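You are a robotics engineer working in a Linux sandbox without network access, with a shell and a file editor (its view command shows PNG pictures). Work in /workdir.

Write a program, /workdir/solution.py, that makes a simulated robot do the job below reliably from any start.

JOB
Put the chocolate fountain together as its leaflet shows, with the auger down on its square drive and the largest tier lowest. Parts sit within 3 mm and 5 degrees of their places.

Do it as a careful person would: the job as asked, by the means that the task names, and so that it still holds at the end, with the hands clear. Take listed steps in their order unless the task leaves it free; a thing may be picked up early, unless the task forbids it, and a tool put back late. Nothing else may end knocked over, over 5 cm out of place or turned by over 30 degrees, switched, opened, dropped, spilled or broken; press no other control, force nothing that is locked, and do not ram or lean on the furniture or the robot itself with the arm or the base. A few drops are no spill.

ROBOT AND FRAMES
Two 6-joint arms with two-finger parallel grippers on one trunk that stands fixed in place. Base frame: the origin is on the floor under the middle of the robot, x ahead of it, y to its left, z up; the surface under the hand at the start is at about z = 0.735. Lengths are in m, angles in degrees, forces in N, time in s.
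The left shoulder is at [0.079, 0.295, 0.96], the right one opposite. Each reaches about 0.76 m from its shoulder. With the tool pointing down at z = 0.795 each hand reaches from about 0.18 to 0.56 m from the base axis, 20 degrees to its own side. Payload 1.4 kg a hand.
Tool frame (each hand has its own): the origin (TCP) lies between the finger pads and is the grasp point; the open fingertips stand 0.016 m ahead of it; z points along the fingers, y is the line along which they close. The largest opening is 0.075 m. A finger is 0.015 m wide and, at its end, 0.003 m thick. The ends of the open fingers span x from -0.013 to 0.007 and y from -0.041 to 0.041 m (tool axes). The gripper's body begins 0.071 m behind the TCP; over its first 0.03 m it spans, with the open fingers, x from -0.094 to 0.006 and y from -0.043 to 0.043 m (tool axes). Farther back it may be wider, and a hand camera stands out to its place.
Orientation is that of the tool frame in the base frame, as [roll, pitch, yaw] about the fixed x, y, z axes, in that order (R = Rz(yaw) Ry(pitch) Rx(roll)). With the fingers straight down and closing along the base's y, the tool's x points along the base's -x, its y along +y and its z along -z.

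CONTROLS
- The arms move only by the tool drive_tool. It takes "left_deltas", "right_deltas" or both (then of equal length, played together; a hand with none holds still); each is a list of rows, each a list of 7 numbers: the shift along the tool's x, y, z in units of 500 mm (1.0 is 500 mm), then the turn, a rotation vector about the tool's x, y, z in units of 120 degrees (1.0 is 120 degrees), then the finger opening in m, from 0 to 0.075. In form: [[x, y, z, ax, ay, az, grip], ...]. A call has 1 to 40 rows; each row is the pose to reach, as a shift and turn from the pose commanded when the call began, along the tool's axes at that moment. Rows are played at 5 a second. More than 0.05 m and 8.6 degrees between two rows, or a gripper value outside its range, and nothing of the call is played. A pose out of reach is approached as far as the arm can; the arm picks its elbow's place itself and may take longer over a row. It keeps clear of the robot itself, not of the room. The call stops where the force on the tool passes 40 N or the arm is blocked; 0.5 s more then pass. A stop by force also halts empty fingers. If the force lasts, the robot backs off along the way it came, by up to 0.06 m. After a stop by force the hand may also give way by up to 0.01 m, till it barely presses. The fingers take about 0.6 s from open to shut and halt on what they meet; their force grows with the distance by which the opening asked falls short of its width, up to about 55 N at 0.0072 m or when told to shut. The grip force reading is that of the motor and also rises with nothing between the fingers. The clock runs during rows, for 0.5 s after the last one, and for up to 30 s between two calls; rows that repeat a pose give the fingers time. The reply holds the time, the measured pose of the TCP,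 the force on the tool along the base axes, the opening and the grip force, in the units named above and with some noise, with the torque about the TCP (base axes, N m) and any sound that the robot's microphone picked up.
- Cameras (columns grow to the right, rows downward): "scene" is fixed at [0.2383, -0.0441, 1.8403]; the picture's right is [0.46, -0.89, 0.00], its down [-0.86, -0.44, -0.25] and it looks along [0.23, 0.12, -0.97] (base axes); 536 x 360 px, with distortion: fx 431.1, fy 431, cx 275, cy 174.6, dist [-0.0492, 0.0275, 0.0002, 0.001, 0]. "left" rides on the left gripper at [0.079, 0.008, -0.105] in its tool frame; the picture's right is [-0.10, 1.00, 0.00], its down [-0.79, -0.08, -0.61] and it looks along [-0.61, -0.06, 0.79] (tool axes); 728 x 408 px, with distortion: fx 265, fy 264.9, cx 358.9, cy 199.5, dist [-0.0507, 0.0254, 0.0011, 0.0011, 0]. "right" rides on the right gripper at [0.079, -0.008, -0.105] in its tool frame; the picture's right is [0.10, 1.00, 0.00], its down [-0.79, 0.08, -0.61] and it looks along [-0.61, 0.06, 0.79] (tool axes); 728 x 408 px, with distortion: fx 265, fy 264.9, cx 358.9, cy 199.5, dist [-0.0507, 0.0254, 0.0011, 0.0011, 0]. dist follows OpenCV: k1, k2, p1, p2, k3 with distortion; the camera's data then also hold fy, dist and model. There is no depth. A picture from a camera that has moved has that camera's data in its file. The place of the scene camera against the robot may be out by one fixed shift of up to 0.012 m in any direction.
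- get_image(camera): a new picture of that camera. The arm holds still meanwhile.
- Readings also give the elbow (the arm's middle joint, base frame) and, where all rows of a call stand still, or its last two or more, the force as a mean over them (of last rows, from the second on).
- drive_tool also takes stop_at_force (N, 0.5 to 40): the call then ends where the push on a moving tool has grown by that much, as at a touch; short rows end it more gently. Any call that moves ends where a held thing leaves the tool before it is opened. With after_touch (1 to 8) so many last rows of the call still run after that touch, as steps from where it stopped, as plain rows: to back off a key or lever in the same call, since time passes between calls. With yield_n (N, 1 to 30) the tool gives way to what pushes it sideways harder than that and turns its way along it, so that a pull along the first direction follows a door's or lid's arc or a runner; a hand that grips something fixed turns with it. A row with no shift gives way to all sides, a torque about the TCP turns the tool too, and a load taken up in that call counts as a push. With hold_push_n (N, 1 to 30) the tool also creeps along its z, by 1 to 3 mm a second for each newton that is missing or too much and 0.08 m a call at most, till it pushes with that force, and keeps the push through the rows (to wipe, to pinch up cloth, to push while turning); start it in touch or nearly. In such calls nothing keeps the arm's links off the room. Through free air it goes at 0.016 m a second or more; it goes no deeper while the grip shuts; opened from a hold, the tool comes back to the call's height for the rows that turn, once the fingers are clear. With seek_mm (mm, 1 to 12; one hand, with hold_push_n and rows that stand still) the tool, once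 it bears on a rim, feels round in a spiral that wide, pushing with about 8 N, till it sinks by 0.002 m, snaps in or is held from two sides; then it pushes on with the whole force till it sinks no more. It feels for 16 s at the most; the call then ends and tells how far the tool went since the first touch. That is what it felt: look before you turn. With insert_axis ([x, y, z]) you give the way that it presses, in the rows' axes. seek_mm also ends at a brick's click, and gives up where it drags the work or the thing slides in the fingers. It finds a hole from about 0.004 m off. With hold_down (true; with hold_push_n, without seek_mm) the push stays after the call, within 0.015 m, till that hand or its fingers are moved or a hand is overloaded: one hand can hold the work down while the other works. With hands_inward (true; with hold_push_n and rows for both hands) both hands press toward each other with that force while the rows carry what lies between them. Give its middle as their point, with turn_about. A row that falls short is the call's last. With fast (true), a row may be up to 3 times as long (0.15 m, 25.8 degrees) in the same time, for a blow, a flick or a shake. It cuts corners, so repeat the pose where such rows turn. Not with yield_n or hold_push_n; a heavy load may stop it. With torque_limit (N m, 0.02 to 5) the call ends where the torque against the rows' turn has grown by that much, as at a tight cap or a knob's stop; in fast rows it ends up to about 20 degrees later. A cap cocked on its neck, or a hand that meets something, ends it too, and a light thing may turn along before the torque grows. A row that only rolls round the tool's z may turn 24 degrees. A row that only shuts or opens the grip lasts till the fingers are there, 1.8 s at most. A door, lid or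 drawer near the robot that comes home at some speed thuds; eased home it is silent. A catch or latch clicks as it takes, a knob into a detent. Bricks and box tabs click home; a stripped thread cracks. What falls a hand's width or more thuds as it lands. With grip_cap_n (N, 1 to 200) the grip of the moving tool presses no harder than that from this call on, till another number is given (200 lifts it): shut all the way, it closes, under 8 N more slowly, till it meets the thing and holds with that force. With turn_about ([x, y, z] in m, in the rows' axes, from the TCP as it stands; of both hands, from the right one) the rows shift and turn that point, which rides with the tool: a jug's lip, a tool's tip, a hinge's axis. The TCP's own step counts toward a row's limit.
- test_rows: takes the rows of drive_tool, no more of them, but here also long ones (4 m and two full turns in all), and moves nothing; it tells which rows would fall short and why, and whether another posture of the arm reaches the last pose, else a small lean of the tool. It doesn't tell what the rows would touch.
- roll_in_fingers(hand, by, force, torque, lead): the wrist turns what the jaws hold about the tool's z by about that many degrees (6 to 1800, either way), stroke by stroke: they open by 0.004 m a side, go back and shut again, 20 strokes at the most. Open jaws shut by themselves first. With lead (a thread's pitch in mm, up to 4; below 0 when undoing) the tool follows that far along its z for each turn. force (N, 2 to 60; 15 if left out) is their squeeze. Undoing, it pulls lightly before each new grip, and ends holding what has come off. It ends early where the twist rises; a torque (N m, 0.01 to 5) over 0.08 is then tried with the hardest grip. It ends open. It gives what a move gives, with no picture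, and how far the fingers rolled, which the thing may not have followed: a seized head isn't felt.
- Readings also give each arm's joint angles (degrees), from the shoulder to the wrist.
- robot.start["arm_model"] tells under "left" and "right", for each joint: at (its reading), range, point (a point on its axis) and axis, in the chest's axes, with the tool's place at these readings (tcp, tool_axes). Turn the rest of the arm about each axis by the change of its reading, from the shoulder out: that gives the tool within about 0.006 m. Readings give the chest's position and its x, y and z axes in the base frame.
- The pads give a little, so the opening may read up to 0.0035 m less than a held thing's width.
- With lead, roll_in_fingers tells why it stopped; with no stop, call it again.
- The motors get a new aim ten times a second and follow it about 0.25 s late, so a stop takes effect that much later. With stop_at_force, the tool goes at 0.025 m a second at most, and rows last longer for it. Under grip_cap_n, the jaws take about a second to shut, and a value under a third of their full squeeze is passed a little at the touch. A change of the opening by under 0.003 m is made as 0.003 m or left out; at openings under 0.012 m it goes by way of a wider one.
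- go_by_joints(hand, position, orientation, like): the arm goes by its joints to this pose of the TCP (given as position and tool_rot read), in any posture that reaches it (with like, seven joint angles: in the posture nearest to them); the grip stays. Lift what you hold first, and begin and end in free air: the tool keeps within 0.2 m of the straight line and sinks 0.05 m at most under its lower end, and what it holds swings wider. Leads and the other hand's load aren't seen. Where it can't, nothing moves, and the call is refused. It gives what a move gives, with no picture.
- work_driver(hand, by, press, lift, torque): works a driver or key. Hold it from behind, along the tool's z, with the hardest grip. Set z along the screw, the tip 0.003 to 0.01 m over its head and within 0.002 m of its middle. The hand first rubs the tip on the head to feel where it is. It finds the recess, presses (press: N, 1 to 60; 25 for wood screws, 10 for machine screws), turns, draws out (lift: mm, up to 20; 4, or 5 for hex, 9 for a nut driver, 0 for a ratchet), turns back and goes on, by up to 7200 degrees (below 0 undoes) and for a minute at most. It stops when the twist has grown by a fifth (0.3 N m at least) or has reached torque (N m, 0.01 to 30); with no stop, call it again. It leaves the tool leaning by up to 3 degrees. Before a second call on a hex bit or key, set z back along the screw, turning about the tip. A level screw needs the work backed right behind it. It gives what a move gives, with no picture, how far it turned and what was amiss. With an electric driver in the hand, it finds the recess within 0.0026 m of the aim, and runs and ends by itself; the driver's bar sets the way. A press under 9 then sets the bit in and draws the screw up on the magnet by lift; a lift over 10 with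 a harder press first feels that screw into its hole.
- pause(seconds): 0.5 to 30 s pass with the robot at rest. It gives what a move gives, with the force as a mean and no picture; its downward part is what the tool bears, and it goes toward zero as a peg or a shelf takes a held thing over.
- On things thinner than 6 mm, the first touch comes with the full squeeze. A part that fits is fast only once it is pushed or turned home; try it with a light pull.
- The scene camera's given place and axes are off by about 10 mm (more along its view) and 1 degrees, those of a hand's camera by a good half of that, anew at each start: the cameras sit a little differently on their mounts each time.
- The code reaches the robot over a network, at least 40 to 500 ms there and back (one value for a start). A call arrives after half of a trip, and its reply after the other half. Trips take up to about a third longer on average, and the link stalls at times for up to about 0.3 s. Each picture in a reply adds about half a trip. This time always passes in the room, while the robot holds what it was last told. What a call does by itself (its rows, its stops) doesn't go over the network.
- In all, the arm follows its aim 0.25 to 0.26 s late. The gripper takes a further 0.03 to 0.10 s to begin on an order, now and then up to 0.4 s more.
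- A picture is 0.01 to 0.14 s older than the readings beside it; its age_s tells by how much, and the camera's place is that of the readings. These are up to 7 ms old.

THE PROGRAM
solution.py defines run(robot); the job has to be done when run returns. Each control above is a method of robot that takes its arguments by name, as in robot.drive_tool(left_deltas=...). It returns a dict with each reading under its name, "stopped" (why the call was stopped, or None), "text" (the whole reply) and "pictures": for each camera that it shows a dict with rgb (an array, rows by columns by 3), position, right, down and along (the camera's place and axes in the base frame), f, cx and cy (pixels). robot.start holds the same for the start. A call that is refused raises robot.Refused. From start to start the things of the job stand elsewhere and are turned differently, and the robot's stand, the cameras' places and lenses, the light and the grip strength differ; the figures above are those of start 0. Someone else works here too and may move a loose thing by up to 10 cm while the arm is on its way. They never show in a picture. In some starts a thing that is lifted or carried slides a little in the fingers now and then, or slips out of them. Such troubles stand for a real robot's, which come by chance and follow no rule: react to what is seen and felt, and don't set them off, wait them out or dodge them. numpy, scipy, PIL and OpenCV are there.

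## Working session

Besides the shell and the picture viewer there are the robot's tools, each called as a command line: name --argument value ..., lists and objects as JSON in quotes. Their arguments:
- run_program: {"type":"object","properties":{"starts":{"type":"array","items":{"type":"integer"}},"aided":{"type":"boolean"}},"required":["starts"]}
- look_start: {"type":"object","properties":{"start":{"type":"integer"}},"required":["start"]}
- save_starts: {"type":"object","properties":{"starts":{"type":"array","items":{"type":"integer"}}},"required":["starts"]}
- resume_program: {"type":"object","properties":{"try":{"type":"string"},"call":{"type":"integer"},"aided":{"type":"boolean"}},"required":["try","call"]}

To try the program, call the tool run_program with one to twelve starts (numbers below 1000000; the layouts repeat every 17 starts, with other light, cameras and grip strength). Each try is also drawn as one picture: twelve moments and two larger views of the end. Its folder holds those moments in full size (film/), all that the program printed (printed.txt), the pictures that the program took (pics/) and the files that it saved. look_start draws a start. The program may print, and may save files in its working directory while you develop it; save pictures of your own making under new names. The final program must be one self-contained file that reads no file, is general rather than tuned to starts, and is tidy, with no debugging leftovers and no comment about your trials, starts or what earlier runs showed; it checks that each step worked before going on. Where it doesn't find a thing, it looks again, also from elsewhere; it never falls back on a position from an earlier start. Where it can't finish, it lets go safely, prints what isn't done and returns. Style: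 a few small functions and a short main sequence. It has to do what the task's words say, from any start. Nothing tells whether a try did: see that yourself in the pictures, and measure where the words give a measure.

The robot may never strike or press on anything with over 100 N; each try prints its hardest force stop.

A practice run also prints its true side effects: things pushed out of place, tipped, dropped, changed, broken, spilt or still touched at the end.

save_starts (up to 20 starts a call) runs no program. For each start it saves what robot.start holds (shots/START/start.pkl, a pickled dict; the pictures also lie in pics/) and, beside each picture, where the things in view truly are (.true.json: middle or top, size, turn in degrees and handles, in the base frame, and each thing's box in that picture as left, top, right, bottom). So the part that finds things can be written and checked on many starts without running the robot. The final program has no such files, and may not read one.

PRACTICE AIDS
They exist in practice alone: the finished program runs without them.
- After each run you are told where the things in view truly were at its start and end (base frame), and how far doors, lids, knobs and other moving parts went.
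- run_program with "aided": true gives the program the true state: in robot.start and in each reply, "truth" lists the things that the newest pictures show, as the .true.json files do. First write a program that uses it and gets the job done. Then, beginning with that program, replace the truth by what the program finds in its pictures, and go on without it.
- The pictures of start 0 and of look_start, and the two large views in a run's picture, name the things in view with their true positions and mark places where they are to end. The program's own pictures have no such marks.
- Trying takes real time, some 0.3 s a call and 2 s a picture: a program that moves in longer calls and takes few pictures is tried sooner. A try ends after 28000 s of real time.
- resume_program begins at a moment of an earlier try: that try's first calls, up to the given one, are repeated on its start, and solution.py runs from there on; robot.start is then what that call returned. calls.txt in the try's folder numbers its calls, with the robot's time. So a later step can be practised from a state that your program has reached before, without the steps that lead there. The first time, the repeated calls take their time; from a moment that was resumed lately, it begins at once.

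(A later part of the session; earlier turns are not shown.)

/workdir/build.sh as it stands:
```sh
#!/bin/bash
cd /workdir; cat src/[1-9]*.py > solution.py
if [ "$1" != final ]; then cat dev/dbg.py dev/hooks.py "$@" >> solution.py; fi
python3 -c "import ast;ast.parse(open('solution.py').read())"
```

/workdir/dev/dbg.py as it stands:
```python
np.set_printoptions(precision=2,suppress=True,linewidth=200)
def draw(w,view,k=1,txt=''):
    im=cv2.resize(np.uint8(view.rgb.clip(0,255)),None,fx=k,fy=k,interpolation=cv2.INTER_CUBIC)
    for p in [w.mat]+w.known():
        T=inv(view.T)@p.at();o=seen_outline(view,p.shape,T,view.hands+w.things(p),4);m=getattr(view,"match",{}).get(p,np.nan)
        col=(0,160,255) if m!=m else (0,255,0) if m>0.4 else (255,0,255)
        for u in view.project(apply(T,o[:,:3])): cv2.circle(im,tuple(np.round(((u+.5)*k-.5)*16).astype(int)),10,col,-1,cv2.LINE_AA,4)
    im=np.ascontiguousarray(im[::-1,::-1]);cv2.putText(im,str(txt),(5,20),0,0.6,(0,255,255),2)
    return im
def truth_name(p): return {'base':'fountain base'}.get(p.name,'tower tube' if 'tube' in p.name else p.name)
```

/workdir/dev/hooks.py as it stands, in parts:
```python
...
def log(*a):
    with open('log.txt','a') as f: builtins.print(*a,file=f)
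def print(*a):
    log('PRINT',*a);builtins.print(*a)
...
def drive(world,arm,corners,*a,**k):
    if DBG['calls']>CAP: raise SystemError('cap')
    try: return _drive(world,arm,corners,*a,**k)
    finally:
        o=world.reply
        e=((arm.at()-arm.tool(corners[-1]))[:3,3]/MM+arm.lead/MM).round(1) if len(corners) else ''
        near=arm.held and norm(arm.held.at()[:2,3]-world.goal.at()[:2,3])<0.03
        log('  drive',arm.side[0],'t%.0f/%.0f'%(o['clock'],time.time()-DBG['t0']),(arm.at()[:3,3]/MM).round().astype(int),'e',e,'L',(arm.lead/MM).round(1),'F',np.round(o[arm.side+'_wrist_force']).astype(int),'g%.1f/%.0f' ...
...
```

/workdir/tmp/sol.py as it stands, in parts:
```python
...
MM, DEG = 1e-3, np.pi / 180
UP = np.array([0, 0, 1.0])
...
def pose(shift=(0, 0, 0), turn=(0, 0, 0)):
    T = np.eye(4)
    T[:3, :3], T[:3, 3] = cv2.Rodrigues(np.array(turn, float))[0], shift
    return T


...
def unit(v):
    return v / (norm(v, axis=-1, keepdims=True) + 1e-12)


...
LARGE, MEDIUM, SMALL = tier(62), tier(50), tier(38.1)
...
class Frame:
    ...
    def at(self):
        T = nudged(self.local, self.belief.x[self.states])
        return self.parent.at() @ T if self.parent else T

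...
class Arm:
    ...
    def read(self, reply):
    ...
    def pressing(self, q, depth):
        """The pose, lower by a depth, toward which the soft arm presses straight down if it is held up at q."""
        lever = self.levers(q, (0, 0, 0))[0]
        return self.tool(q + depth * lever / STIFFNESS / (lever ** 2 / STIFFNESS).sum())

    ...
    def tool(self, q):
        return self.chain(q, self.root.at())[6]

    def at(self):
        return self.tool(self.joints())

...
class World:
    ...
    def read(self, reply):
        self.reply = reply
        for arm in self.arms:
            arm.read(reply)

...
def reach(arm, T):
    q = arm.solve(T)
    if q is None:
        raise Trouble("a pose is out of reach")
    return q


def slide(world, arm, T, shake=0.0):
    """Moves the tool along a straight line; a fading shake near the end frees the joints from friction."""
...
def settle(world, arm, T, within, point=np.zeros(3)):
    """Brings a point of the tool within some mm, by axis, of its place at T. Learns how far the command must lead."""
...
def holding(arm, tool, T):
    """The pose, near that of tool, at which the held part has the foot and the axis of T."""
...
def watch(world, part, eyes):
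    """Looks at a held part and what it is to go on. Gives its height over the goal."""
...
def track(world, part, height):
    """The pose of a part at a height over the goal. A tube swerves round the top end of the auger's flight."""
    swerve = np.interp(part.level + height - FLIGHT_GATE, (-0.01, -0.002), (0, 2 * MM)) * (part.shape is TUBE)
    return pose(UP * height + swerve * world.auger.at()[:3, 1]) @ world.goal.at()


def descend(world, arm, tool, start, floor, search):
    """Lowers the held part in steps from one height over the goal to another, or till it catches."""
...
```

```bash
cd /workdir && ls runs/014_start51 | grep -v '^[vo][0-9]' ; cat > dev/fin.py <<'E'
# final truths from the logs: offsets from the base axis
import sys,re,glob,numpy as np
for f in sorted(glob.glob('runs/%s*/log.txt'%sys.argv[1])):
    T=[(n,np.array(eval(c)),int(t)) for n,c,t in re.findall(r'TRUTH ([a-z ]+) (\([^)]*\)) (\d+)',open(f).read())]
    b=[c for n,c,t in T if n=='fountain base'][-1];D={}
    for n,c,t in T:
        if np.hypot(*(c-b)[:2])<0.02: D[n[:5]+('%d'%round((c[2]-0.849)/0.05) if 'tube' in n else '')]=((c-b)[:2]*1000).round().astype(int).tolist(),t
    print(f.split('/')[1],' '.join('%s%s%s'%(k,str(v[0]).replace(' ',''),'/%d'%v[1] if v[1] else '') for k,v in D.items() if k!='fount'))
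E
python3 dev/fin.py 013; python3 dev/fin.py 014
```

```text
calls.txt
film
film.png
log.txt
pics
printed.txt
solution.py
013_start36 basin[-1,0] auger[0,0]
013_start37 basin[0,1] auger[-1,1]/1 tower0[0,0] large[0,1] tower1[-1,-1]/1 mediu[-1,1]/1 tower2[-2,-1]/1 small[-2,-1] crown[-1,0]
013_start39 basin[0,0] auger[0,0] tower0[1,0] large[0,-1] tower1[0,-1] mediu[0,-1]/1 tower2[0,-1] small[0,-1] crown[0,0]
013_start40 basin[0,1] auger[0,0] tower0[0,0] large[0,1] tower1[0,0] mediu[1,0] tower2[0,-1] small[0,-1] crown[1,0]
013_start41 basin[0,0] auger[0,0] tower0[0,1] large[0,1] tower1[0,1] mediu[1,1] tower2[1,1] small[0,2] crown[1,2]
013_start44 basin[0,0] auger[0,0] tower0[-1,0] large[-1,1] tower1[-1,1] mediu[-1,1] tower2[-3,-1]/2 small[-2,0] crown[-2,1]
013_start48 basin[0,0] auger[0,0] tower0[-1,1] large[-2,1] tower1[-3,-1]/4 mediu[-1,1] tower2[-2,0] small[-2,1] crown[-1,1]
013_start50 basin[0,0] auger[-1,0]/1 tower0[0,0] large[0,0] tower1[-1,-1] mediu[-2,0]
014_start36 basin[0,0] auger[-1,0] tower0[1,0] large[1,0] tower1[2,1]/1 mediu[0,0] tower2[2,-1] small[1,0] crown[2,0]
014_start50 basin[1,0] auger[0,0] tower0[1,0] large[1,0] tower1[1,1] mediu[1,1]
014_start51 basin[-1,-1] auger[0,0] tower0[0,-1]/1 large[0,-2] tower1[1,-2]/1 mediu[1,-2]/1 tower2[1,-1]/2 small[0,-2] crown[0,-2]
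014_start52 basin[0,0] auger[0,0] tower0[1,1] large[1,0] tower1[1,1] mediu[1,0] tower2[1,0] small[2,1] crown[2,0]
014_start55 basin[1,0] auger[0,0] tower0[1,1] large[1,1] tower1[1,1] mediu[1,1] tower2[1,0] small[1,0] crown[1,1]
014_start59 basin[1,0] auger[0,0] tower0[0,0] large[1,1] tower1[0,0] mediu[0,0] tower2[3,1] small[2,1] crown[1,1]
014_start60 basin[0,0] auger[1,1] tower0[1,0] large[1,1] tower1[0,0] mediu[1,1] tower2[0,0] small[1,1] crown[1,0]
014_start62 basin[0,0] auger[0,0] tower0[1,0] large[1,0] tower1[1,0] mediu[1,1] tower2[0,0] small[1,1] crown[0,1]
014_start63 basin[0,0] auger[0,0] tower0[0,0] large[0,1] tower1[0,0] mediu[1,1] tower2[1,1] small[2,2] crown[1,1]
014_start64 basin[0,-1] auger[1,0] tower0[0,0] large[1,0] tower1[2,1]/1 mediu[3,2]/1 tower2[3,2]/1 small[1,0]/13
014_start66 basin[0,0] auger[1,0] tower0[-1,0] large[0,0] tower1[0,-1] mediu[0,0] tower2[-1,-1] small[0,-1] crown[-2,-1]
014_start67 basin[0,-1] auger[0,0] tower0[1,0] large[0,-1] tower1[1,0] mediu[1,0] tower2[3,0]/1 small[1,1] crown[1,0]
```

```bash
cd /workdir && cat > dev/exp1.py <<'E'
CAP=2000
def descend_x(world, arm, tool, start, floor, back, twist, shake):
    part, level, lead = arm.held, start, np.zeros(3)
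    foot = (inv(arm.at()) @ part.at())[:3, 3]
    fw = unit(tool[:3, 2] * (1, 1, 0));sd=np.cross(UP,fw)
    tr = lambda h, yaw=0: pose(-back * fw) @ track(world, part, h) @ pose(turn=UP*yaw)
    settle(world, arm, holding(arm, tool, tr(level)), (1.2, 1.2, 4), foot)
    trace=[]
    while True:
        miss = (part.at() - tr(level))[:3, 3]
        o=(part.at()-world.goal.at())[:3,3]/MM;trace.append('%.0f(%.1f,%.1f)'%(o[2],o@fw,o@sd))
        if level + miss[2] < 17 * MM or miss[2] > 10 * MM:
            return level+miss[2]<17*MM,trace
        lead = np.clip(lead - 0.4 * miss, -4 * MM, 4 * MM) * (1, 1, 0)
        step = np.interp(norm(miss[:2]) / MM, (1, 2), (5, 2)) * MM
        level, depth = level - step, 0.8 * max(miss[2] - 3 * MM, 0)
        if twist and level<26*MM:
            qs=[]
            for y in (1,-1,0.7,-0.5,0):
                G=world.goal.at();t2=G@pose(turn=UP*y*twist)@inv(G)@tool
                qs.append(arm.pressing(reach(arm, pose(lead+arm.lead) @ holding(arm, t2, tr(level + depth))), depth))
            drive(world,arm,qs)
        else:
            T = pose(lead) @ holding(arm, tool, tr(level + depth))
            slide(world, arm, arm.pressing(reach(arm, T), depth), shake=shake)
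_lower=lower
def lower(world, arm, tool, eyes):
    part=arm.held
    if part.shape is LARGE and world.goal.parent:
        S=dict(A=(0,0,0.8),B=(1.3*MM,0,0.8),C=(-1.3*MM,0,0.8),D=(0,7*DEG,0.8),E=(0,0,2.0))
        h=watch(world,part,eyes);descend(world,arm,tool,h,0.032,0)
        for n in range(30):
            k='ABCDE'[n%5];h=watch(world,part,eyes)
            ok,tr=descend_x(world,arm,tool,0.031,0.012,*S[k])
            log('TRIAL',k,int(ok),' '.join(tr))
            if not ok: slide(world,arm,pose(UP*4*MM)@arm.at(),shake=0.8)
            slide(world,arm,holding(arm,tool,track(world,part,0.034)),shake=0.8)
        raise SystemError('done')
    return _lower(world,arm,tool,eyes)
E
./build.sh dev/exp1.py
```

```text
(no output)
```

run_program --starts '[55,62,67,64]' --aided true

```text
start 55: the program crashed; ended at 458 s after 207 calls; force stops 0; side effects: cf tier0 is still touched; picture: runs/015_start55/film.png
truly, at the start (base frame, m): fountain base middle [0.358, 0.018, 0.787], turned 176.0 degrees; tower tube middle [0.234, 0.336, 0.777], turned -16.0 degrees; basin middle [0.372, 0.354, 0.763], turned -79.0 degrees; tower tube middle [0.413, 0.193, 0.777], turned -22.0 degrees; auger middle [0.409, 0.131, 0.833], turned -90.0 degrees; medium tier middle [0.267, -0.163, 0.763], turned -90.0 degrees; large tier middle [0.396, -0.269, 0.763], turned -90.0 degrees; tower tube middle [0.192, 0.199, 0.777], turned -157.0 degrees; crown middle [0.393, -0.145, 0.759], turned 95.0 degrees; small tier middle [0.254, -0.354, 0.763], turned -157.0 degrees; fountain board middle [0.318, 0.006, 0.753], turned -90.0 degrees; fountain leaflet middle [0.642, -0.083, 0.868], turned -103.0 degrees
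truly, at the end (base frame, m): fountain base middle [0.358, 0.018, 0.787], turned 176.0 degrees; tower tube middle [0.359, 0.019, 0.849], turned -42.0 degrees; basin middle [0.359, 0.019, 0.813], turned -99.0 degrees; tower tube middle [0.413, 0.193, 0.777], turned -22.0 degrees; auger middle [0.358, 0.018, 0.895], turned -94.0 degrees; medium tier middle [0.267, -0.163, 0.763], turned -90.0 degrees; large tier middle [0.359, 0.02, 0.884], turned -77.0 degrees; tower tube middle [0.192, 0.199, 0.777], turned -157.0 degrees; crown middle [0.393, -0.145, 0.759], turned 95.0 degrees; small tier middle [0.254, -0.354, 0.763], turned -157.0 degrees; fountain board middle [0.318, 0.006, 0.753], turned -90.0 degrees; fountain leaflet middle [0.642, -0.083, 0.868], turned -103.0 degrees
~~^^^^^^^^^^^^^^^^^^^^^^^^^^
  File "solution.py", line 802, in drive
    aims = [q - arm.droop(q) for q in corners] or [arm.aim]
                ~~~~~~~~~^^^
  File "solution.py", line 339, in droop
    levers = self.levers(q)
  File "solution.py", line 328, in levers
    frames = self.chain(q, pose())
  File "solution.py", line 322, in chain
    for link, axis, angle in zip(LINKS, self.axes, [*q[:4], q[4] - np.pi / 2, q[5], 0]):
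                                                            ~^^^
IndexError: index 4 is out of bounds for axis 0 with size 4

During handling of the above exception, another exception occurred:

Traceback (most recent call last):
  File "solution.py", line 1309, in run
    if not persist(world, world.due, seated, 30):
           ~~~~~~~^^^^^^^^^^^^^^^^^^^^^^^^^^^^^^
  File "solution.py", line 1300, in persist
    patience -= 1 if succeeds(advance, world, part) else 3
                     ~~~~~~~~^^^^^^^^^^^^^^^^^^^^^^
  File "solution.py", line 1288, in succeeds
    step(world, *parts)
    ~~~~^^^^^^^^^^^^^^^
  File "solution.py", line 1268, in advance
    carry(world, holder)
    ~~~~~^^^^^^^^^^^^^^^
  File "solution.py", line 1394, in g
    r=f(*a,**k)
  File "solution.py", line 1229, in carry
    set_down(world, arm, tool, spot)
    ~~~~~~~~^^^^^^^^^^^^^^^^^^^^^^^^
  File "solution.py", line 1394, in g
    r=f(*a,**k)
  File "solution.py", line 1215, in set_down
    lower(world, arm, tool, eyes)
    ~~~~~^^^^^^^^^^^^^^^^^^^^^^^^
  File "solution.py", line 1436, in lower
    ok,tr=descend_x(world,arm,tool,0.031,0.012,*S[k])
          ~~~~~~~~~^^^^^^^^^^^^^^^^^^^^^^^^^^^^^^^^^^
  File "solution.py", line 1424, in descend_x
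    drive(world,arm,qs)
    ~~~~~^^^^^^^^^^^^^^
  File "solution.py", line 1387, in drive
    e=((arm.at()-arm.tool(corners[-1]))[:3,3]/MM+arm.lead/MM).round(1) if len(corners) else ''
                 ~~~~~~~~^^^^^^^^^^^^^
  File "solution.py", line 351, in tool
    return self.chain(q, self.root.at())[6]
           ~~~~~~~~~~^^^^^^^^^^^^^^^^^^^
  File "solution.py", line 322, in chain
    for link, axis, angle in zip(LINKS, self.axes, [*q[:4], q[4] - np.pi / 2, q[5], 0]):
                                                            ~^^^
IndexError: index 4 is out of bounds for axis 0 with size 4

start 62: the program crashed; ended at 407 s after 195 calls; force stops 0; side effects: cf tier0 is still touched; picture: runs/015_start62/film.png
truly, at the start (base frame, m): fountain base middle [0.435, 0.025, 0.787], turned -90.0 degrees; tower tube middle [0.365, 0.244, 0.777], turned -118.0 degrees; basin middle [0.415, 0.415, 0.761], turned -5.0 degrees; tower tube middle [0.281, 0.098, 0.777], turned 112.0 degrees; auger middle [0.465, 0.15, 0.833], turned -90.0 degrees; medium tier middle [0.476, -0.279, 0.763], turned 103.0 degrees; large tier middle [0.328, -0.333, 0.763], turned 169.0 degrees; tower tube middle [0.289, 0.279, 0.777], turned 84.0 degrees; crown middle [0.411, -0.119, 0.759], turned 14.0 degrees; small tier middle [0.265, -0.033, 0.763], turned -164.0 degrees; fountain board middle [0.375, 0.025, 0.753], turned -90.0 degrees; fountain leaflet middle [0.673, 0.019, 0.868], turned -92.0 degrees
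truly, at the end (base frame, m): fountain base middle [0.435, 0.025, 0.787], turned -90.0 degrees; tower tube middle [0.365, 0.244, 0.777], turned -118.0 degrees; basin middle [0.435, 0.024, 0.813], turned -85.0 degrees; tower tube middle [0.435, 0.024, 0.849], turned 136.0 degrees; auger middle [0.435, 0.025, 0.895], turned -90.0 degrees; medium tier middle [0.476, -0.279, 0.763], turned 103.0 degrees; large tier middle [0.435, 0.024, 0.884], turned 172.0 degrees; tower tube middle [0.289, 0.279, 0.777], turned 84.0 degrees; crown middle [0.411, -0.119, 0.759], turned 14.0 degrees; small tier middle [0.265, -0.033, 0.763], turned -164.0 degrees; fountain board middle [0.375, 0.025, 0.753], turned -90.0 degrees; fountain leaflet middle [0.673, 0.019, 0.868], turned -92.0 degrees
~~^^^^^^^^^^^^^^^^^^^^^^^^^^
  File "solution.py", line 802, in drive
    aims = [q - arm.droop(q) for q in corners] or [arm.aim]
                ~~~~~~~~~^^^
  File "solution.py", line 339, in droop
    levers = self.levers(q)
  File "solution.py", line 328, in levers
    frames = self.chain(q, pose())
  File "solution.py", line 322, in chain
    for link, axis, angle in zip(LINKS, self.axes, [*q[:4], q[4] - np.pi / 2, q[5], 0]):
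                                                            ~^^^
IndexError: index 4 is out of bounds for axis 0 with size 4

During handling of the above exception, another exception occurred:

Traceback (most recent call last):
  File "solution.py", line 1309, in run
    if not persist(world, world.due, seated, 30):
           ~~~~~~~^^^^^^^^^^^^^^^^^^^^^^^^^^^^^^
  File "solution.py", line 1300, in persist
    patience -= 1 if succeeds(advance, world, part) else 3
                     ~~~~~~~~^^^^^^^^^^^^^^^^^^^^^^
  File "solution.py", line 1288, in succeeds
    step(world, *parts)
    ~~~~^^^^^^^^^^^^^^^
  File "solution.py", line 1268, in advance
    carry(world, holder)
    ~~~~~^^^^^^^^^^^^^^^
  File "solution.py", line 1394, in g
    r=f(*a,**k)
  File "solution.py", line 1229, in carry
    set_down(world, arm, tool, spot)
    ~~~~~~~~^^^^^^^^^^^^^^^^^^^^^^^^
  File "solution.py", line 1394, in g
    r=f(*a,**k)
  File "solution.py", line 1215, in set_down
    lower(world, arm, tool, eyes)
    ~~~~~^^^^^^^^^^^^^^^^^^^^^^^^
  File "solution.py", line 1436, in lower
    ok,tr=descend_x(world,arm,tool,0.031,0.012,*S[k])
          ~~~~~~~~~^^^^^^^^^^^^^^^^^^^^^^^^^^^^^^^^^^
  File "solution.py", line 1424, in descend_x
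    drive(world,arm,qs)
    ~~~~~^^^^^^^^^^^^^^
  File "solution.py", line 1387, in drive
    e=((arm.at()-arm.tool(corners[-1]))[:3,3]/MM+arm.lead/MM).round(1) if len(corners) else ''
                 ~~~~~~~~^^^^^^^^^^^^^
  File "solution.py", line 351, in tool
    return self.chain(q, self.root.at())[6]
           ~~~~~~~~~~^^^^^^^^^^^^^^^^^^^
  File "solution.py", line 322, in chain
    for link, axis, angle in zip(LINKS, self.axes, [*q[:4], q[4] - np.pi / 2, q[5], 0]):
                                                            ~^^^
IndexError: index 4 is out of bounds for axis 0 with size 4

start 67: the program crashed; ended at 521 s after 209 calls; force stops 0; side effects: cf tier0 is still touched; picture: runs/015_start67/film.png
truly, at the start (base frame, m): fountain base middle [0.491, -0.133, 0.787], turned -178.0 degrees; tower tube middle [0.205, 0.318, 0.756], turned 176.0 degrees; basin middle [0.527, 0.224, 0.763], turned -38.0 degrees; tower tube middle [0.355, -0.191, 0.777], turned 18.0 degrees; auger middle [0.515, 0.0, 0.833], turned -90.0 degrees; medium tier middle [0.347, -0.324, 0.763], turned -155.0 degrees; large tier middle [0.517, -0.382, 0.763], turned 102.0 degrees; tower tube middle [0.468, 0.023, 0.777], turned 174.0 degrees; crown middle [0.52, -0.265, 0.759], turned -90.0 degrees; small tier middle [0.365, -0.52, 0.76], turned 120.0 degrees; fountain board middle [0.425, -0.125, 0.753], turned -90.0 degrees
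truly, at the end (base frame, m): fountain base middle [0.491, -0.133, 0.787], turned -178.0 degrees; tower tube middle [0.205, 0.318, 0.756], turned 176.0 degrees; basin middle [0.492, -0.133, 0.813], turned -77.0 degrees; tower tube middle [0.491, -0.133, 0.849], turned 74.0 degrees; auger middle [0.491, -0.133, 0.895], turned -88.0 degrees; medium tier middle [0.347, -0.324, 0.763], turned -155.0 degrees; large tier middle [0.492, -0.132, 0.884], turned 63.0 degrees; tower tube middle [0.468, 0.023, 0.777], turned 174.0 degrees; crown middle [0.52, -0.265, 0.759], turned -90.0 degrees; small tier middle [0.365, -0.52, 0.76], turned 120.0 degrees; fountain board middle [0.425, -0.125, 0.753], turned -90.0 degrees; fountain leaflet middle [0.726, -0.146, 0.868], turned -87.0 degrees
~~^^^^^^^^^^^^^^^^^^^^^^^^^^
  File "solution.py", line 802, in drive
    aims = [q - arm.droop(q) for q in corners] or [arm.aim]
                ~~~~~~~~~^^^
  File "solution.py", line 339, in droop
    levers = self.levers(q)
  File "solution.py", line 328, in levers
    frames = self.chain(q, pose())
  File "solution.py", line 322, in chain
    for link, axis, angle in zip(LINKS, self.axes, [*q[:4], q[4] - np.pi / 2, q[5], 0]):
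                                                            ~^^^
IndexError: index 4 is out of bounds for axis 0 with size 4

During handling of the above exception, another exception occurred:

Traceback (most recent call last):
  File "solution.py", line 1309, in run
    if not persist(world, world.due, seated, 30):
           ~~~~~~~^^^^^^^^^^^^^^^^^^^^^^^^^^^^^^
  File "solution.py", line 1300, in persist
    patience -= 1 if succeeds(advance, world, part) else 3
                     ~~~~~~~~^^^^^^^^^^^^^^^^^^^^^^
  File "solution.py", line 1288, in succeeds
    step(world, *parts)
    ~~~~^^^^^^^^^^^^^^^
  File "solution.py", line 1268, in advance
    carry(world, holder)
    ~~~~~^^^^^^^^^^^^^^^
  File "solution.py", line 1394, in g
    r=f(*a,**k)
  File "solution.py", line 1229, in carry
    set_down(world, arm, tool, spot)
    ~~~~~~~~^^^^^^^^^^^^^^^^^^^^^^^^
  File "solution.py", line 1394, in g
    r=f(*a,**k)
  File "solution.py", line 1215, in set_down
    lower(world, arm, tool, eyes)
    ~~~~~^^^^^^^^^^^^^^^^^^^^^^^^
  File "solution.py", line 1436, in lower
    ok,tr=descend_x(world,arm,tool,0.031,0.012,*S[k])
          ~~~~~~~~~^^^^^^^^^^^^^^^^^^^^^^^^^^^^^^^^^^
  File "solution.py", line 1424, in descend_x
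    drive(world,arm,qs)
    ~~~~~^^^^^^^^^^^^^^
  File "solution.py", line 1387, in drive
    e=((arm.at()-arm.tool(corners[-1]))[:3,3]/MM+arm.lead/MM).round(1) if len(corners) else ''
                 ~~~~~~~~^^^^^^^^^^^^^
  File "solution.py", line 351, in tool
    return self.chain(q, self.root.at())[6]
           ~~~~~~~~~~^^^^^^^^^^^^^^^^^^^
  File "solution.py", line 322, in chain
    for link, axis, angle in zip(LINKS, self.axes, [*q[:4], q[4] - np.pi / 2, q[5], 0]):
                                                            ~^^^
IndexError: index 4 is out of bounds for axis 0 with size 4

start 64: the program crashed; ended at 490 s after 241 calls; force stops 0; side effects: cf tier0 is still touched; picture: runs/015_start64/film.png
truly, at the start (base frame, m): fountain base middle [0.431, -0.008, 0.787], turned -90.0 degrees; tower tube middle [0.241, 0.019, 0.777], turned -55.0 degrees; basin middle [0.441, 0.349, 0.763], turned 9.0 degrees; tower tube middle [0.411, 0.139, 0.777], turned 75.0 degrees; auger middle [0.462, 0.116, 0.833], turned -90.0 degrees; medium tier middle [0.283, -0.217, 0.763], turned 64.0 degrees; large tier middle [0.461, -0.363, 0.763], turned -81.0 degrees; tower tube middle [0.271, 0.109, 0.777], turned 151.0 degrees; crown middle [0.293, -0.065, 0.759], turned 161.0 degrees; small tier middle [0.253, -0.397, 0.761], turned -8.0 degrees; fountain board middle [0.371, -0.008, 0.753], turned -90.0 degrees; fountain leaflet middle [0.663, 0.001, 0.868], turned -87.0 degrees
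truly, at the end (base frame, m): fountain base middle [0.431, -0.008, 0.787], turned -90.0 degrees; tower tube middle [0.241, 0.019, 0.777], turned -55.0 degrees; basin middle [0.431, -0.008, 0.813], turned -51.0 degrees; tower tube middle [0.411, 0.139, 0.777], turned 75.0 degrees; auger middle [0.432, -0.009, 0.895], turned -90.0 degrees; medium tier middle [0.283, -0.217, 0.763], turned 64.0 degrees; large tier middle [0.431, -0.007, 0.884], turned -70.0 degrees; tower tube middle [0.432, -0.008, 0.849], turned -161.0 degrees; crown middle [0.293, -0.065, 0.759], turned 161.0 degrees; small tier middle [0.253, -0.398, 0.761], turned -8.0 degrees; fountain board middle [0.371, -0.008, 0.753], turned -90.0 degrees; fountain leaflet middle [0.663, 0.001, 0.868], turned -87.0 degrees
~~^^^^^^^^^^^^^^^^^^^^^^^^^^
  File "solution.py", line 802, in drive
    aims = [q - arm.droop(q) for q in corners] or [arm.aim]
                ~~~~~~~~~^^^
  File "solution.py", line 339, in droop
    levers = self.levers(q)
  File "solution.py", line 328, in levers
    frames = self.chain(q, pose())
  File "solution.py", line 322, in chain
    for link, axis, angle in zip(LINKS, self.axes, [*q[:4], q[4] - np.pi / 2, q[5], 0]):
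                                                            ~^^^
IndexError: index 4 is out of bounds for axis 0 with size 4

During handling of the above exception, another exception occurred:

Traceback (most recent call last):
  File "solution.py", line 1309, in run
    if not persist(world, world.due, seated, 30):
           ~~~~~~~^^^^^^^^^^^^^^^^^^^^^^^^^^^^^^
  File "solution.py", line 1300, in persist
    patience -= 1 if succeeds(advance, world, part) else 3
                     ~~~~~~~~^^^^^^^^^^^^^^^^^^^^^^
  File "solution.py", line 1288, in succeeds
    step(world, *parts)
    ~~~~^^^^^^^^^^^^^^^
  File "solution.py", line 1268, in advance
    carry(world, holder)
    ~~~~~^^^^^^^^^^^^^^^
  File "solution.py", line 1394, in g
    r=f(*a,**k)
  File "solution.py", line 1229, in carry
    set_down(world, arm, tool, spot)
    ~~~~~~~~^^^^^^^^^^^^^^^^^^^^^^^^
  File "solution.py", line 1394, in g
    r=f(*a,**k)
  File "solution.py", line 1215, in set_down
    lower(world, arm, tool, eyes)
    ~~~~~^^^^^^^^^^^^^^^^^^^^^^^^
  File "solution.py", line 1436, in lower
    ok,tr=descend_x(world,arm,tool,0.031,0.012,*S[k])
          ~~~~~~~~~^^^^^^^^^^^^^^^^^^^^^^^^^^^^^^^^^^
  File "solution.py", line 1424, in descend_x
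    drive(world,arm,qs)
    ~~~~~^^^^^^^^^^^^^^
  File "solution.py", line 1387, in drive
    e=((arm.at()-arm.tool(corners[-1]))[:3,3]/MM+arm.lead/MM).round(1) if len(corners) else ''
                 ~~~~~~~~^^^^^^^^^^^^^
  File "solution.py", line 351, in tool
    return self.chain(q, self.root.at())[6]
           ~~~~~~~~~~^^^^^^^^^^^^^^^^^^^
  File "solution.py", line 322, in chain
    for link, axis, angle in zip(LINKS, self.axes, [*q[:4], q[4] - np.pi / 2, q[5], 0]):
                                                            ~^^^
IndexError: index 4 is out of bounds for axis 0 with size 4
```

```bash
cd /workdir && grep -h TRIAL runs/015*/log.txt; cat dev/mock.py dev/mm.sh; ls dev
```

```text
TRIAL A 1 30(-0.4,1.0) 26(-0.9,0.3) 21(-0.6,-0.4) 16(-0.5,0.2)
TRIAL B 1 28(-2.8,-0.1) 26(-0.6,0.5) 24(0.9,-1.1) 22(0.5,-1.2) 19(-1.4,0.2) 14(-1.9,0.2)
TRIAL C 0 30(2.3,0.1) 28(3.3,-0.6) 26(2.8,0.2) 23(2.3,0.4) 23(4.2,-1.4) 23(4.7,-0.6) 23(3.9,-1.6)
TRIAL A 1 30(-1.0,-0.2) 27(0.7,0.6) 21(-0.6,0.3) 16(-0.7,-1.5)
TRIAL B 1 30(-1.0,-0.9) 26(-1.8,0.7) 22(-1.7,-0.1) 21(0.3,0.4) 15(-2.2,-0.2)
TRIAL C 0 31(0.3,-0.7) 26(1.7,-0.2) 24(2.5,-0.9) 24(4.2,-0.1) 23(3.9,-1.7) 23(3.8,-1.5) 23(3.5,-0.7)
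TRIAL A 1 30(0.2,-0.0) 27(1.5,0.5) 23(0.5,0.6) 19(0.9,-1.5) 15(0.3,0.3)
TRIAL B 0 29(-1.1,-0.2) 26(-0.0,0.9) 23(0.2,0.8) 21(-0.4,-0.1) 20(1.4,-0.3) 21(1.4,-0.8) 20(1.2,0.2) 20(0.4,0.4)
TRIAL C 0 30(0.6,0.7) 27(3.3,1.3) 24(2.6,1.2) 24(3.1,-0.5) 23(3.4,0.3) 24(4.4,0.6) 23(4.1,0.0) 23(4.1,0.5)
TRIAL A 0 28(-0.6,-0.2) 26(0.6,-0.4) 24(2.1,0.8) 24(2.7,1.7) 24(3.5,0.9) 24(2.9,-0.3) 25(3.3,0.0)
TRIAL B 1 30(-0.9,0.9) 28(0.0,-0.2) 23(-1.6,0.8) 20(-0.6,0.8) 14(-0.9,0.2)
TRIAL C 0 31(1.4,0.5) 27(1.9,-0.1) 23(2.3,0.4) 23(4.5,0.2) 24(4.9,-0.3) 23(4.6,-0.1)
import sys,pickle,json,glob,time
class Mock:
    class Refused(Exception): pass
    def __init__(s,start):
        s.start=pickle.load(open(f'shots/{start}/start.pkl','rb'));s.o={k:v for k,v in s.start.items() if k!='pictures'}
        B=Belief();s.A={k:Arm(B,k) for k in('left','right')};s.n=0;s.rows=0
        for a in s.A.values(): a.read(s.start);a.room=lambda q:min((q-LIMITS[:,0]).min(),(LIMITS[:,1]-q).min())+2*DEG
    def drive_tool(s,**k):
        for side,a in s.A.items():
            rows=k.get(side+'_deltas')
            if rows is None: continue
            assert len(rows)<=40;T0=P=a.tool(a.q);s.n+=1;s.rows+=len(rows)
            for r in rows:
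                T=nudged(T0,np.array(r[:6])*np.repeat([.5,120*DEG],3));d=offset(P,T);P=T
                assert norm(d[:3])<0.05 and norm(d[3:])<8.6*DEG,d
                q=a.solve(T);assert q is not None;a.q=q
            R=np.vstack([np.zeros(7),rows]);assert norm(np.diff(R[:,3:6],axis=0),axis=1).max()*120<8.6,'rotvec step'
            s.o[side+'_joint angles']=list(np.insert(a.q/DEG,2,0));s.o[side+'_finger_gap']=rows[-1][6] or s.width(side)
        s.o['stopped']=None;s.o['text']='';return dict(s.o)
    def width(s,side): return 0.04
def truth_world(start,rng=None):
    r=Mock(start);w=World(r)
    T=json.load(open(glob.glob(f'shots/{start}/pics/*scene.true.json')[0]));T=T if isinstance(T,list) else T.get('things',T)
    b=[t for t in T if 'board' in t['name']][0];w.mat.put(None,pose((*b['centre'][:2],BOARD)),np.zeros(6));w.mat.known=True
    for t in T:
        for p in w.parts:
            if truth_name(p)==t['name'] and not p.known:
                c=np.array(t['centre']);X=pose((*c[:2],BOARD))
                if t['tilt']>60: X=pose(c,UP*{3:60,10:100,16:90}[start]*DEG)@pose((-.03,0,0),(0,np.pi/2,0))
                elif t['tilt']>5: X=pose(c,(-np.sign(c[1])*t['tilt']*DEG,0,0))@pose((0,0,-.016))
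                p.put(None,X,np.zeros(6));p.known=True;break
    w.base.placed=True;w.stale=False
    return r,w
def why(w,arm,q):
    O=Obstacles(w,arm);B=arm.bodies(q,arm.gap);N='tipa tipb fina finb cam body rail wrist fore1 fore2 upper load'.split()
    if arm.held: B.append((arm.tool(q)@inv(arm.at())@arm.held.at(),arm.held.shape.hull))
    o=w.other(arm);C=[(p.name,apply(p.at(),p.shape.cloud)) for p in w.known() if p is not arm.held]+[('o-'+n,apply(T,b.cloud)) for n,(T,b) in zip(N,o.bodies(o.joints(),OPEN))]
    R=[(b.distance(inv(T),c),n,m) for n,(T,b) in zip(N,B) for m,c in C]+[(s.distance(k,apply(T,b.corners)),n,m) for n,(T,b) in zip(N,B) for m,(k,s) in zip(('leaflet','table','board','keepout','shelf'),O.solids)]
    d,n,m=min(R);return '%.0f:%s/%s'%(d/MM,n,m)
export OMP_NUM_THREADS=1 OPENBLAS_NUM_THREADS=1; cd /workdir; cat src/[1-9]*.py > tmp/sol.py
(timeout 560 python3 tmp/m.py $1 > tmp/m1.txt 2>&1 & timeout 560 python3 tmp/m.py $2 > tmp/m2.txt 2>&1; wait); cat tmp/m1.txt tmp/m2.txt | uniq | cut -c1-600
ba.py
ba2.py
ba3.py
base.py
blk.sh
dbg.py
ds.py
e1.py
e2.py
e3.py
e4.py
e5.py
ed.py
exp1.py
fin.py
free.py
hooks.py
kin.py
lg.sh
mkresume.py
mm.sh
mock.py
ov.py
refit.py
refit2.py
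reg.py
replay.py
rp.sh
shapes.py
show.py
sm.sh
st.py
t1.py
t2.py
vis.py
x1.py
x2.py
x3.py
zoom.py
```

```bash
cd /workdir && python3 - <<'E'
s=open('dev/exp1.py').read()
s=s.replace("qs.append(arm.pressing(reach(arm, pose(lead+arm.lead) @ holding(arm, t2, tr(level + depth))), depth))","qs.append(reach(arm,arm.pressing(reach(arm, pose(lead+arm.lead) @ holding(arm, t2, tr(level + depth))), depth)))")
s=s.replace("S=dict(A=(0,0,0.8),B=(1.3*MM,0,0.8),C=(-1.3*MM,0,0.8),D=(0,7*DEG,0.8),E=(0,0,2.0))","S=dict(A=(1*MM,0,0.8),B=(1.8*MM,0,0.8),C=(2.6*MM,0,0.8),D=(1*MM,7*DEG,0.8),E=(1*MM,0,2.0))")
s+='''
_run=run
def run(robot):
    try: _run(robot)
    except Exception: log(traceback.format_exc())
'''
open('dev/exp1.py','w').write(s)
E
./build.sh dev/exp1.py
```

```text
(no output)
```

run_program --starts '[55,62,67,64]' --aided true

```text
start 55: the program ran to its end; ended at 1324 s after 612 calls; force stops 0; side effects: cf tier0 is still touched; picture: runs/016_start55/film.png
truly, at the start (base frame, m): fountain base middle [0.358, 0.018, 0.787], turned 176.0 degrees; tower tube middle [0.234, 0.336, 0.777], turned -16.0 degrees; basin middle [0.372, 0.354, 0.763], turned -79.0 degrees; tower tube middle [0.413, 0.193, 0.777], turned -22.0 degrees; auger middle [0.409, 0.131, 0.833], turned -90.0 degrees; medium tier middle [0.267, -0.163, 0.763], turned -90.0 degrees; large tier middle [0.396, -0.269, 0.763], turned -90.0 degrees; tower tube middle [0.192, 0.199, 0.777], turned -157.0 degrees; crown middle [0.393, -0.145, 0.759], turned 95.0 degrees; small tier middle [0.254, -0.354, 0.763], turned -157.0 degrees; fountain board middle [0.318, 0.006, 0.753], turned -90.0 degrees; fountain leaflet middle [0.642, -0.083, 0.868], turned -103.0 degrees
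truly, at the end (base frame, m): fountain base middle [0.358, 0.018, 0.787], turned 176.0 degrees; tower tube middle [0.234, 0.336, 0.777], turned -16.0 degrees; basin middle [0.358, 0.018, 0.813], turned -173.0 degrees; tower tube middle [0.413, 0.193, 0.777], turned -22.0 degrees; auger middle [0.358, 0.018, 0.895], turned -95.0 degrees; medium tier middle [0.267, -0.163, 0.763], turned -90.0 degrees; large tier middle [0.357, 0.018, 0.883], turned -83.0 degrees; tower tube middle [0.356, 0.018, 0.863], turned 128.0 degrees; crown middle [0.393, -0.145, 0.759], turned 95.0 degrees; small tier middle [0.254, -0.354, 0.763], turned -157.0 degrees; fountain board middle [0.318, 0.006, 0.753], turned -90.0 degrees; fountain leaflet middle [0.642, -0.083, 0.868], turned -103.0 degrees
basin: it is no longer where it was
basin: it slipped out of the fingers
large tier: it slipped out of the fingers
large tier: it slipped out of the fingers

start 62: the program ran to its end; ended at 893 s after 440 calls; force stops 0; side effects: cf tier0 is still touched; picture: runs/016_start62/film.png
truly, at the start (base frame, m): fountain base middle [0.435, 0.025, 0.787], turned -90.0 degrees; tower tube middle [0.365, 0.244, 0.777], turned -118.0 degrees; basin middle [0.415, 0.415, 0.761], turned -5.0 degrees; tower tube middle [0.281, 0.098, 0.777], turned 112.0 degrees; auger middle [0.465, 0.15, 0.833], turned -90.0 degrees; medium tier middle [0.476, -0.279, 0.763], turned 103.0 degrees; large tier middle [0.328, -0.333, 0.763], turned 169.0 degrees; tower tube middle [0.289, 0.279, 0.777], turned 84.0 degrees; crown middle [0.411, -0.119, 0.759], turned 14.0 degrees; small tier middle [0.265, -0.033, 0.763], turned -164.0 degrees; fountain board middle [0.375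, 0.025, 0.753], turned -90.0 degrees; fountain leaflet middle [0.673, 0.019, 0.868], turned -92.0 degrees
truly, at the end (base frame, m): fountain base middle [0.435, 0.025, 0.787], turned -90.0 degrees; tower tube middle [0.365, 0.244, 0.777], turned -118.0 degrees; basin middle [0.435, 0.025, 0.813], turned -82.0 degrees; tower tube middle [0.434, 0.024, 0.849], turned 128.0 degrees; auger middle [0.435, 0.025, 0.895], turned -90.0 degrees; medium tier middle [0.476, -0.279, 0.763], turned 103.0 degrees; large tier middle [0.433, 0.025, 0.884], turned 168.0 degrees; tower tube middle [0.289, 0.279, 0.777], turned 84.0 degrees; crown middle [0.411, -0.119, 0.759], turned 14.0 degrees; small tier middle [0.265, -0.033, 0.763], turned -164.0 degrees; fountain board middle [0.375, 0.025, 0.753], turned -90.0 degrees; fountain leaflet middle [0.673, 0.019, 0.868], turned -92.0 degrees

start 67: the program ran to its end; ended at 1088 s after 452 calls; force stops 0; side effects: cf tier0 is still touched; picture: runs/016_start67/film.png
truly, at the start (base frame, m): fountain base middle [0.491, -0.133, 0.787], turned -178.0 degrees; tower tube middle [0.205, 0.318, 0.756], turned 176.0 degrees; basin middle [0.527, 0.224, 0.763], turned -38.0 degrees; tower tube middle [0.355, -0.191, 0.777], turned 18.0 degrees; auger middle [0.515, 0.0, 0.833], turned -90.0 degrees; medium tier middle [0.347, -0.324, 0.763], turned -155.0 degrees; large tier middle [0.517, -0.382, 0.763], turned 102.0 degrees; tower tube middle [0.468, 0.023, 0.777], turned 174.0 degrees; crown middle [0.52, -0.265, 0.759], turned -90.0 degrees; small tier middle [0.365, -0.52, 0.76], turned 120.0 degrees; fountain board middle [0.425, -0.125, 0.753], turned -90.0 degrees
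truly, at the end (base frame, m): fountain base middle [0.491, -0.133, 0.787], turned -178.0 degrees; tower tube middle [0.205, 0.318, 0.756], turned 176.0 degrees; basin middle [0.491, -0.134, 0.813], turned -78.0 degrees; tower tube middle [0.491, -0.135, 0.862], turned 68.0 degrees; auger middle [0.491, -0.133, 0.895], turned -88.0 degrees; medium tier middle [0.347, -0.324, 0.763], turned -155.0 degrees; large tier middle [0.491, -0.133, 0.882], turned 68.0 degrees; tower tube middle [0.468, 0.023, 0.777], turned 174.0 degrees; crown middle [0.52, -0.265, 0.759], turned -90.0 degrees; small tier middle [0.365, -0.521, 0.759], turned 120.0 degrees; fountain board middle [0.425, -0.125, 0.753], turned -90.0 degrees; fountain leaflet middle [0.726, -0.146, 0.868], turned -87.0 degrees

start 64: the program ran to its end; ended at 900 s after 458 calls; force stops 0; side effects: cf tier0 is still touched; picture: runs/016_start64/film.png
truly, at the start (base frame, m): fountain base middle [0.431, -0.008, 0.787], turned -90.0 degrees; tower tube middle [0.241, 0.019, 0.777], turned -55.0 degrees; basin middle [0.441, 0.349, 0.763], turned 9.0 degrees; tower tube middle [0.411, 0.139, 0.777], turned 75.0 degrees; auger middle [0.462, 0.116, 0.833], turned -90.0 degrees; medium tier middle [0.283, -0.217, 0.763], turned 64.0 degrees; large tier middle [0.461, -0.363, 0.763], turned -81.0 degrees; tower tube middle [0.271, 0.109, 0.777], turned 151.0 degrees; crown middle [0.293, -0.065, 0.759], turned 161.0 degrees; small tier middle [0.253, -0.397, 0.761], turned -8.0 degrees; fountain board middle [0.371, -0.008, 0.753], turned -90.0 degrees; fountain leaflet middle [0.663, 0.001, 0.868], turned -87.0 degrees
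truly, at the end (base frame, m): fountain base middle [0.431, -0.008, 0.787], turned -90.0 degrees; tower tube middle [0.241, 0.019, 0.777], turned -55.0 degrees; basin middle [0.431, -0.009, 0.813], turned -61.0 degrees; tower tube middle [0.411, 0.139, 0.777], turned 75.0 degrees; auger middle [0.431, -0.009, 0.895], turned -90.0 degrees; medium tier middle [0.283, -0.217, 0.763], turned 64.0 degrees; large tier middle [0.43, -0.01, 0.881], turned -55.0 degrees; tower tube middle [0.431, -0.008, 0.863], turned 125.0 degrees; crown middle [0.293, -0.065, 0.759], turned 161.0 degrees; small tier middle [0.253, -0.399, 0.76], turned -8.0 degrees; fountain board middle [0.371, -0.008, 0.753], turned -90.0 degrees; fountain leaflet middle [0.663, 0.001, 0.868], turned -87.0 degrees
```

```bash
cd /workdir && for d in runs/016*; do echo $d; grep -h TRIAL $d/log.txt | awk '{n[$2]++; s[$2]+=$3} END{for(k in n) printf "%s %d/%d  ", k, s[k], n[k]; print ""}'; tail -2 $d/log.txt; done; grep -h 'TRIAL . 0' runs/016*/log.txt | sort -s -k2,2
```

```text
runs/016_start55
A 5/6  B 5/6  C 3/6  D 6/6  E 4/6  
SystemError: done

runs/016_start62
A 5/6  B 5/6  C 6/6  D 6/6  E 6/6  
SystemError: done

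runs/016_start64
A 6/6  B 6/6  C 5/6  D 5/6  E 3/6  
SystemError: done

runs/016_start67
A 4/6  B 3/6  C 6/6  D 5/6  E 3/6  
SystemError: done

TRIAL A 0 31(-1.4,-0.4) 28(-1.0,-1.3) 24(0.2,-0.9) 20(-0.6,-0.0) 19(1.9,0.7) 19(1.9,-0.4) 19(1.4,-0.3) 19(1.2,0.6)
TRIAL A 0 30(-0.4,-0.0) 28(-0.2,0.1) 23(-0.0,0.6) 21(1.8,-0.4) 22(1.9,-0.4) 22(2.1,-0.3) 21(1.8,0.4)
TRIAL A 0 31(-1.4,0.1) 26(-1.5,0.8) 21(-1.9,0.4) 21(1.3,-0.6) 20(1.6,-0.1) 20(1.0,0.3) 20(1.0,-0.8) 20(1.3,0.3)
TRIAL A 0 32(0.2,-0.4) 29(-0.3,-0.0) 24(-0.1,0.0) 24(2.2,0.1) 24(2.4,-0.8) 23(1.1,-0.2)
TRIAL B 0 31(-1.0,-0.2) 29(-1.1,-0.4) 23(-0.9,-0.4) 21(-0.8,-0.0) 21(1.4,-0.2) 20(1.2,-0.2)
TRIAL B 0 29(-2.3,-0.3) 28(-1.9,-1.5) 24(-1.4,1.9) 23(-0.3,0.2) 20(-1.2,0.7) 20(0.9,-1.3) 19(0.4,-1.4) 19(1.0,-0.4)
TRIAL B 0 31(-1.4,0.2) 29(-1.2,-0.3) 22(-1.4,1.3) 21(-0.3,0.0) 22(0.5,-0.9) 21(0.6,0.0) 21(0.3,-0.5)
TRIAL B 0 29(-2.3,0.6) 28(-1.7,-0.3) 22(-1.6,0.0) 20(-0.1,-0.2) 20(1.1,0.1) 20(1.1,-0.8) 21(1.1,-0.7)
TRIAL B 0 31(-0.7,-0.1) 29(-1.5,-1.0) 24(-1.7,-0.0) 22(-0.4,-1.5) 21(-0.3,0.5) 21(0.4,0.4)
TRIAL C 0 32(-2.0,0.9) 29(-2.0,-0.5) 24(-2.0,-1.2) 20(-1.7,-0.6) 20(0.0,-0.6) 20(0.2,0.1) 19(-0.3,-1.4)
TRIAL C 0 31(-3.2,0.6) 28(-3.0,-0.9) 22(-2.5,-0.7) 22(0.8,0.7) 22(0.8,-0.0) 21(-1.1,0.4) 20(-1.5,0.8)
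TRIAL C 0 31(-2.1,0.1) 28(-3.6,-0.4) 23(-2.2,-0.7) 22(-0.4,-0.3) 22(0.1,0.1) 22(-0.1,-0.8) 21(-0.9,-0.1)
TRIAL C 0 31(-2.2,0.2) 29(-1.5,-1.7) 26(-3.0,-0.3) 22(-2.1,-0.4) 21(0.2,-0.6) 19(-1.5,0.6) 18(-1.7,-0.2)
TRIAL D 0 30(-1.6,0.1) 27(0.9,1.0) 23(-1.7,1.1) 22(1.2,-0.8) 21(0.9,-1.3) 21(1.6,-0.8) 21(1.2,-1.3) 22(1.2,1.3)
TRIAL D 0 30(-0.8,-0.6) 25(0.4,2.6) 23(-1.3,-0.3) 22(1.7,1.2) 22(1.9,-0.2) 21(0.4,-0.4) 21(1.6,0.4) 21(-0.4,-0.3)
TRIAL E 0 31(-1.4,0.1) 28(0.7,-0.6) 23(-2.3,-1.4) 21(-1.6,-0.2) 22(1.6,0.1) 22(2.0,-0.3) 22(1.2,-0.3) 22(1.0,1.0)
TRIAL E 0 31(-1.3,-0.4) 27(-0.3,-0.9) 22(-1.2,-0.5) 23(2.8,-0.3) 23(3.0,0.7) 23(1.3,-0.7)
TRIAL E 0 30(-1.1,0.1) 27(-1.4,1.0) 22(-1.2,0.5) 21(2.3,-0.9) 21(1.9,-1.3) 21(2.3,-0.8) 21(2.2,0.3)
TRIAL E 0 32(-0.7,0.4) 28(-1.1,0.8) 22(-2.0,-0.5) 21(1.2,-1.4) 18(-0.4,0.7) 18(1.6,0.5) 18(1.2,-1.0)
TRIAL E 0 31(-1.1,-0.5) 28(0.3,-0.9) 24(-2.9,-1.8) 23(-1.7,0.5) 22(1.3,0.1) 22(2.0,1.0) 22(1.3,-1.2)
TRIAL E 0 31(-1.3,0.5) 26(-1.7,-0.4) 22(-0.1,0.4) 21(1.2,-1.1) 22(1.9,0.2) 22(1.4,-0.5) 21(1.4,1.3)
TRIAL E 0 32(-0.9,-0.7) 27(-0.2,1.7) 24(-0.7,1.3) 21(-0.9,-0.6) 21(1.0,-0.1) 20(1.2,-1.0) 20(0.8,-0.7) 21(1.3,-0.1)
TRIAL E 0 30(-1.7,0.8) 27(-1.2,-0.4) 22(-1.8,-0.5) 22(1.3,-0.3) 22(1.6,1.0) 22(1.5,-0.1) 22(1.1,-0.2)
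```

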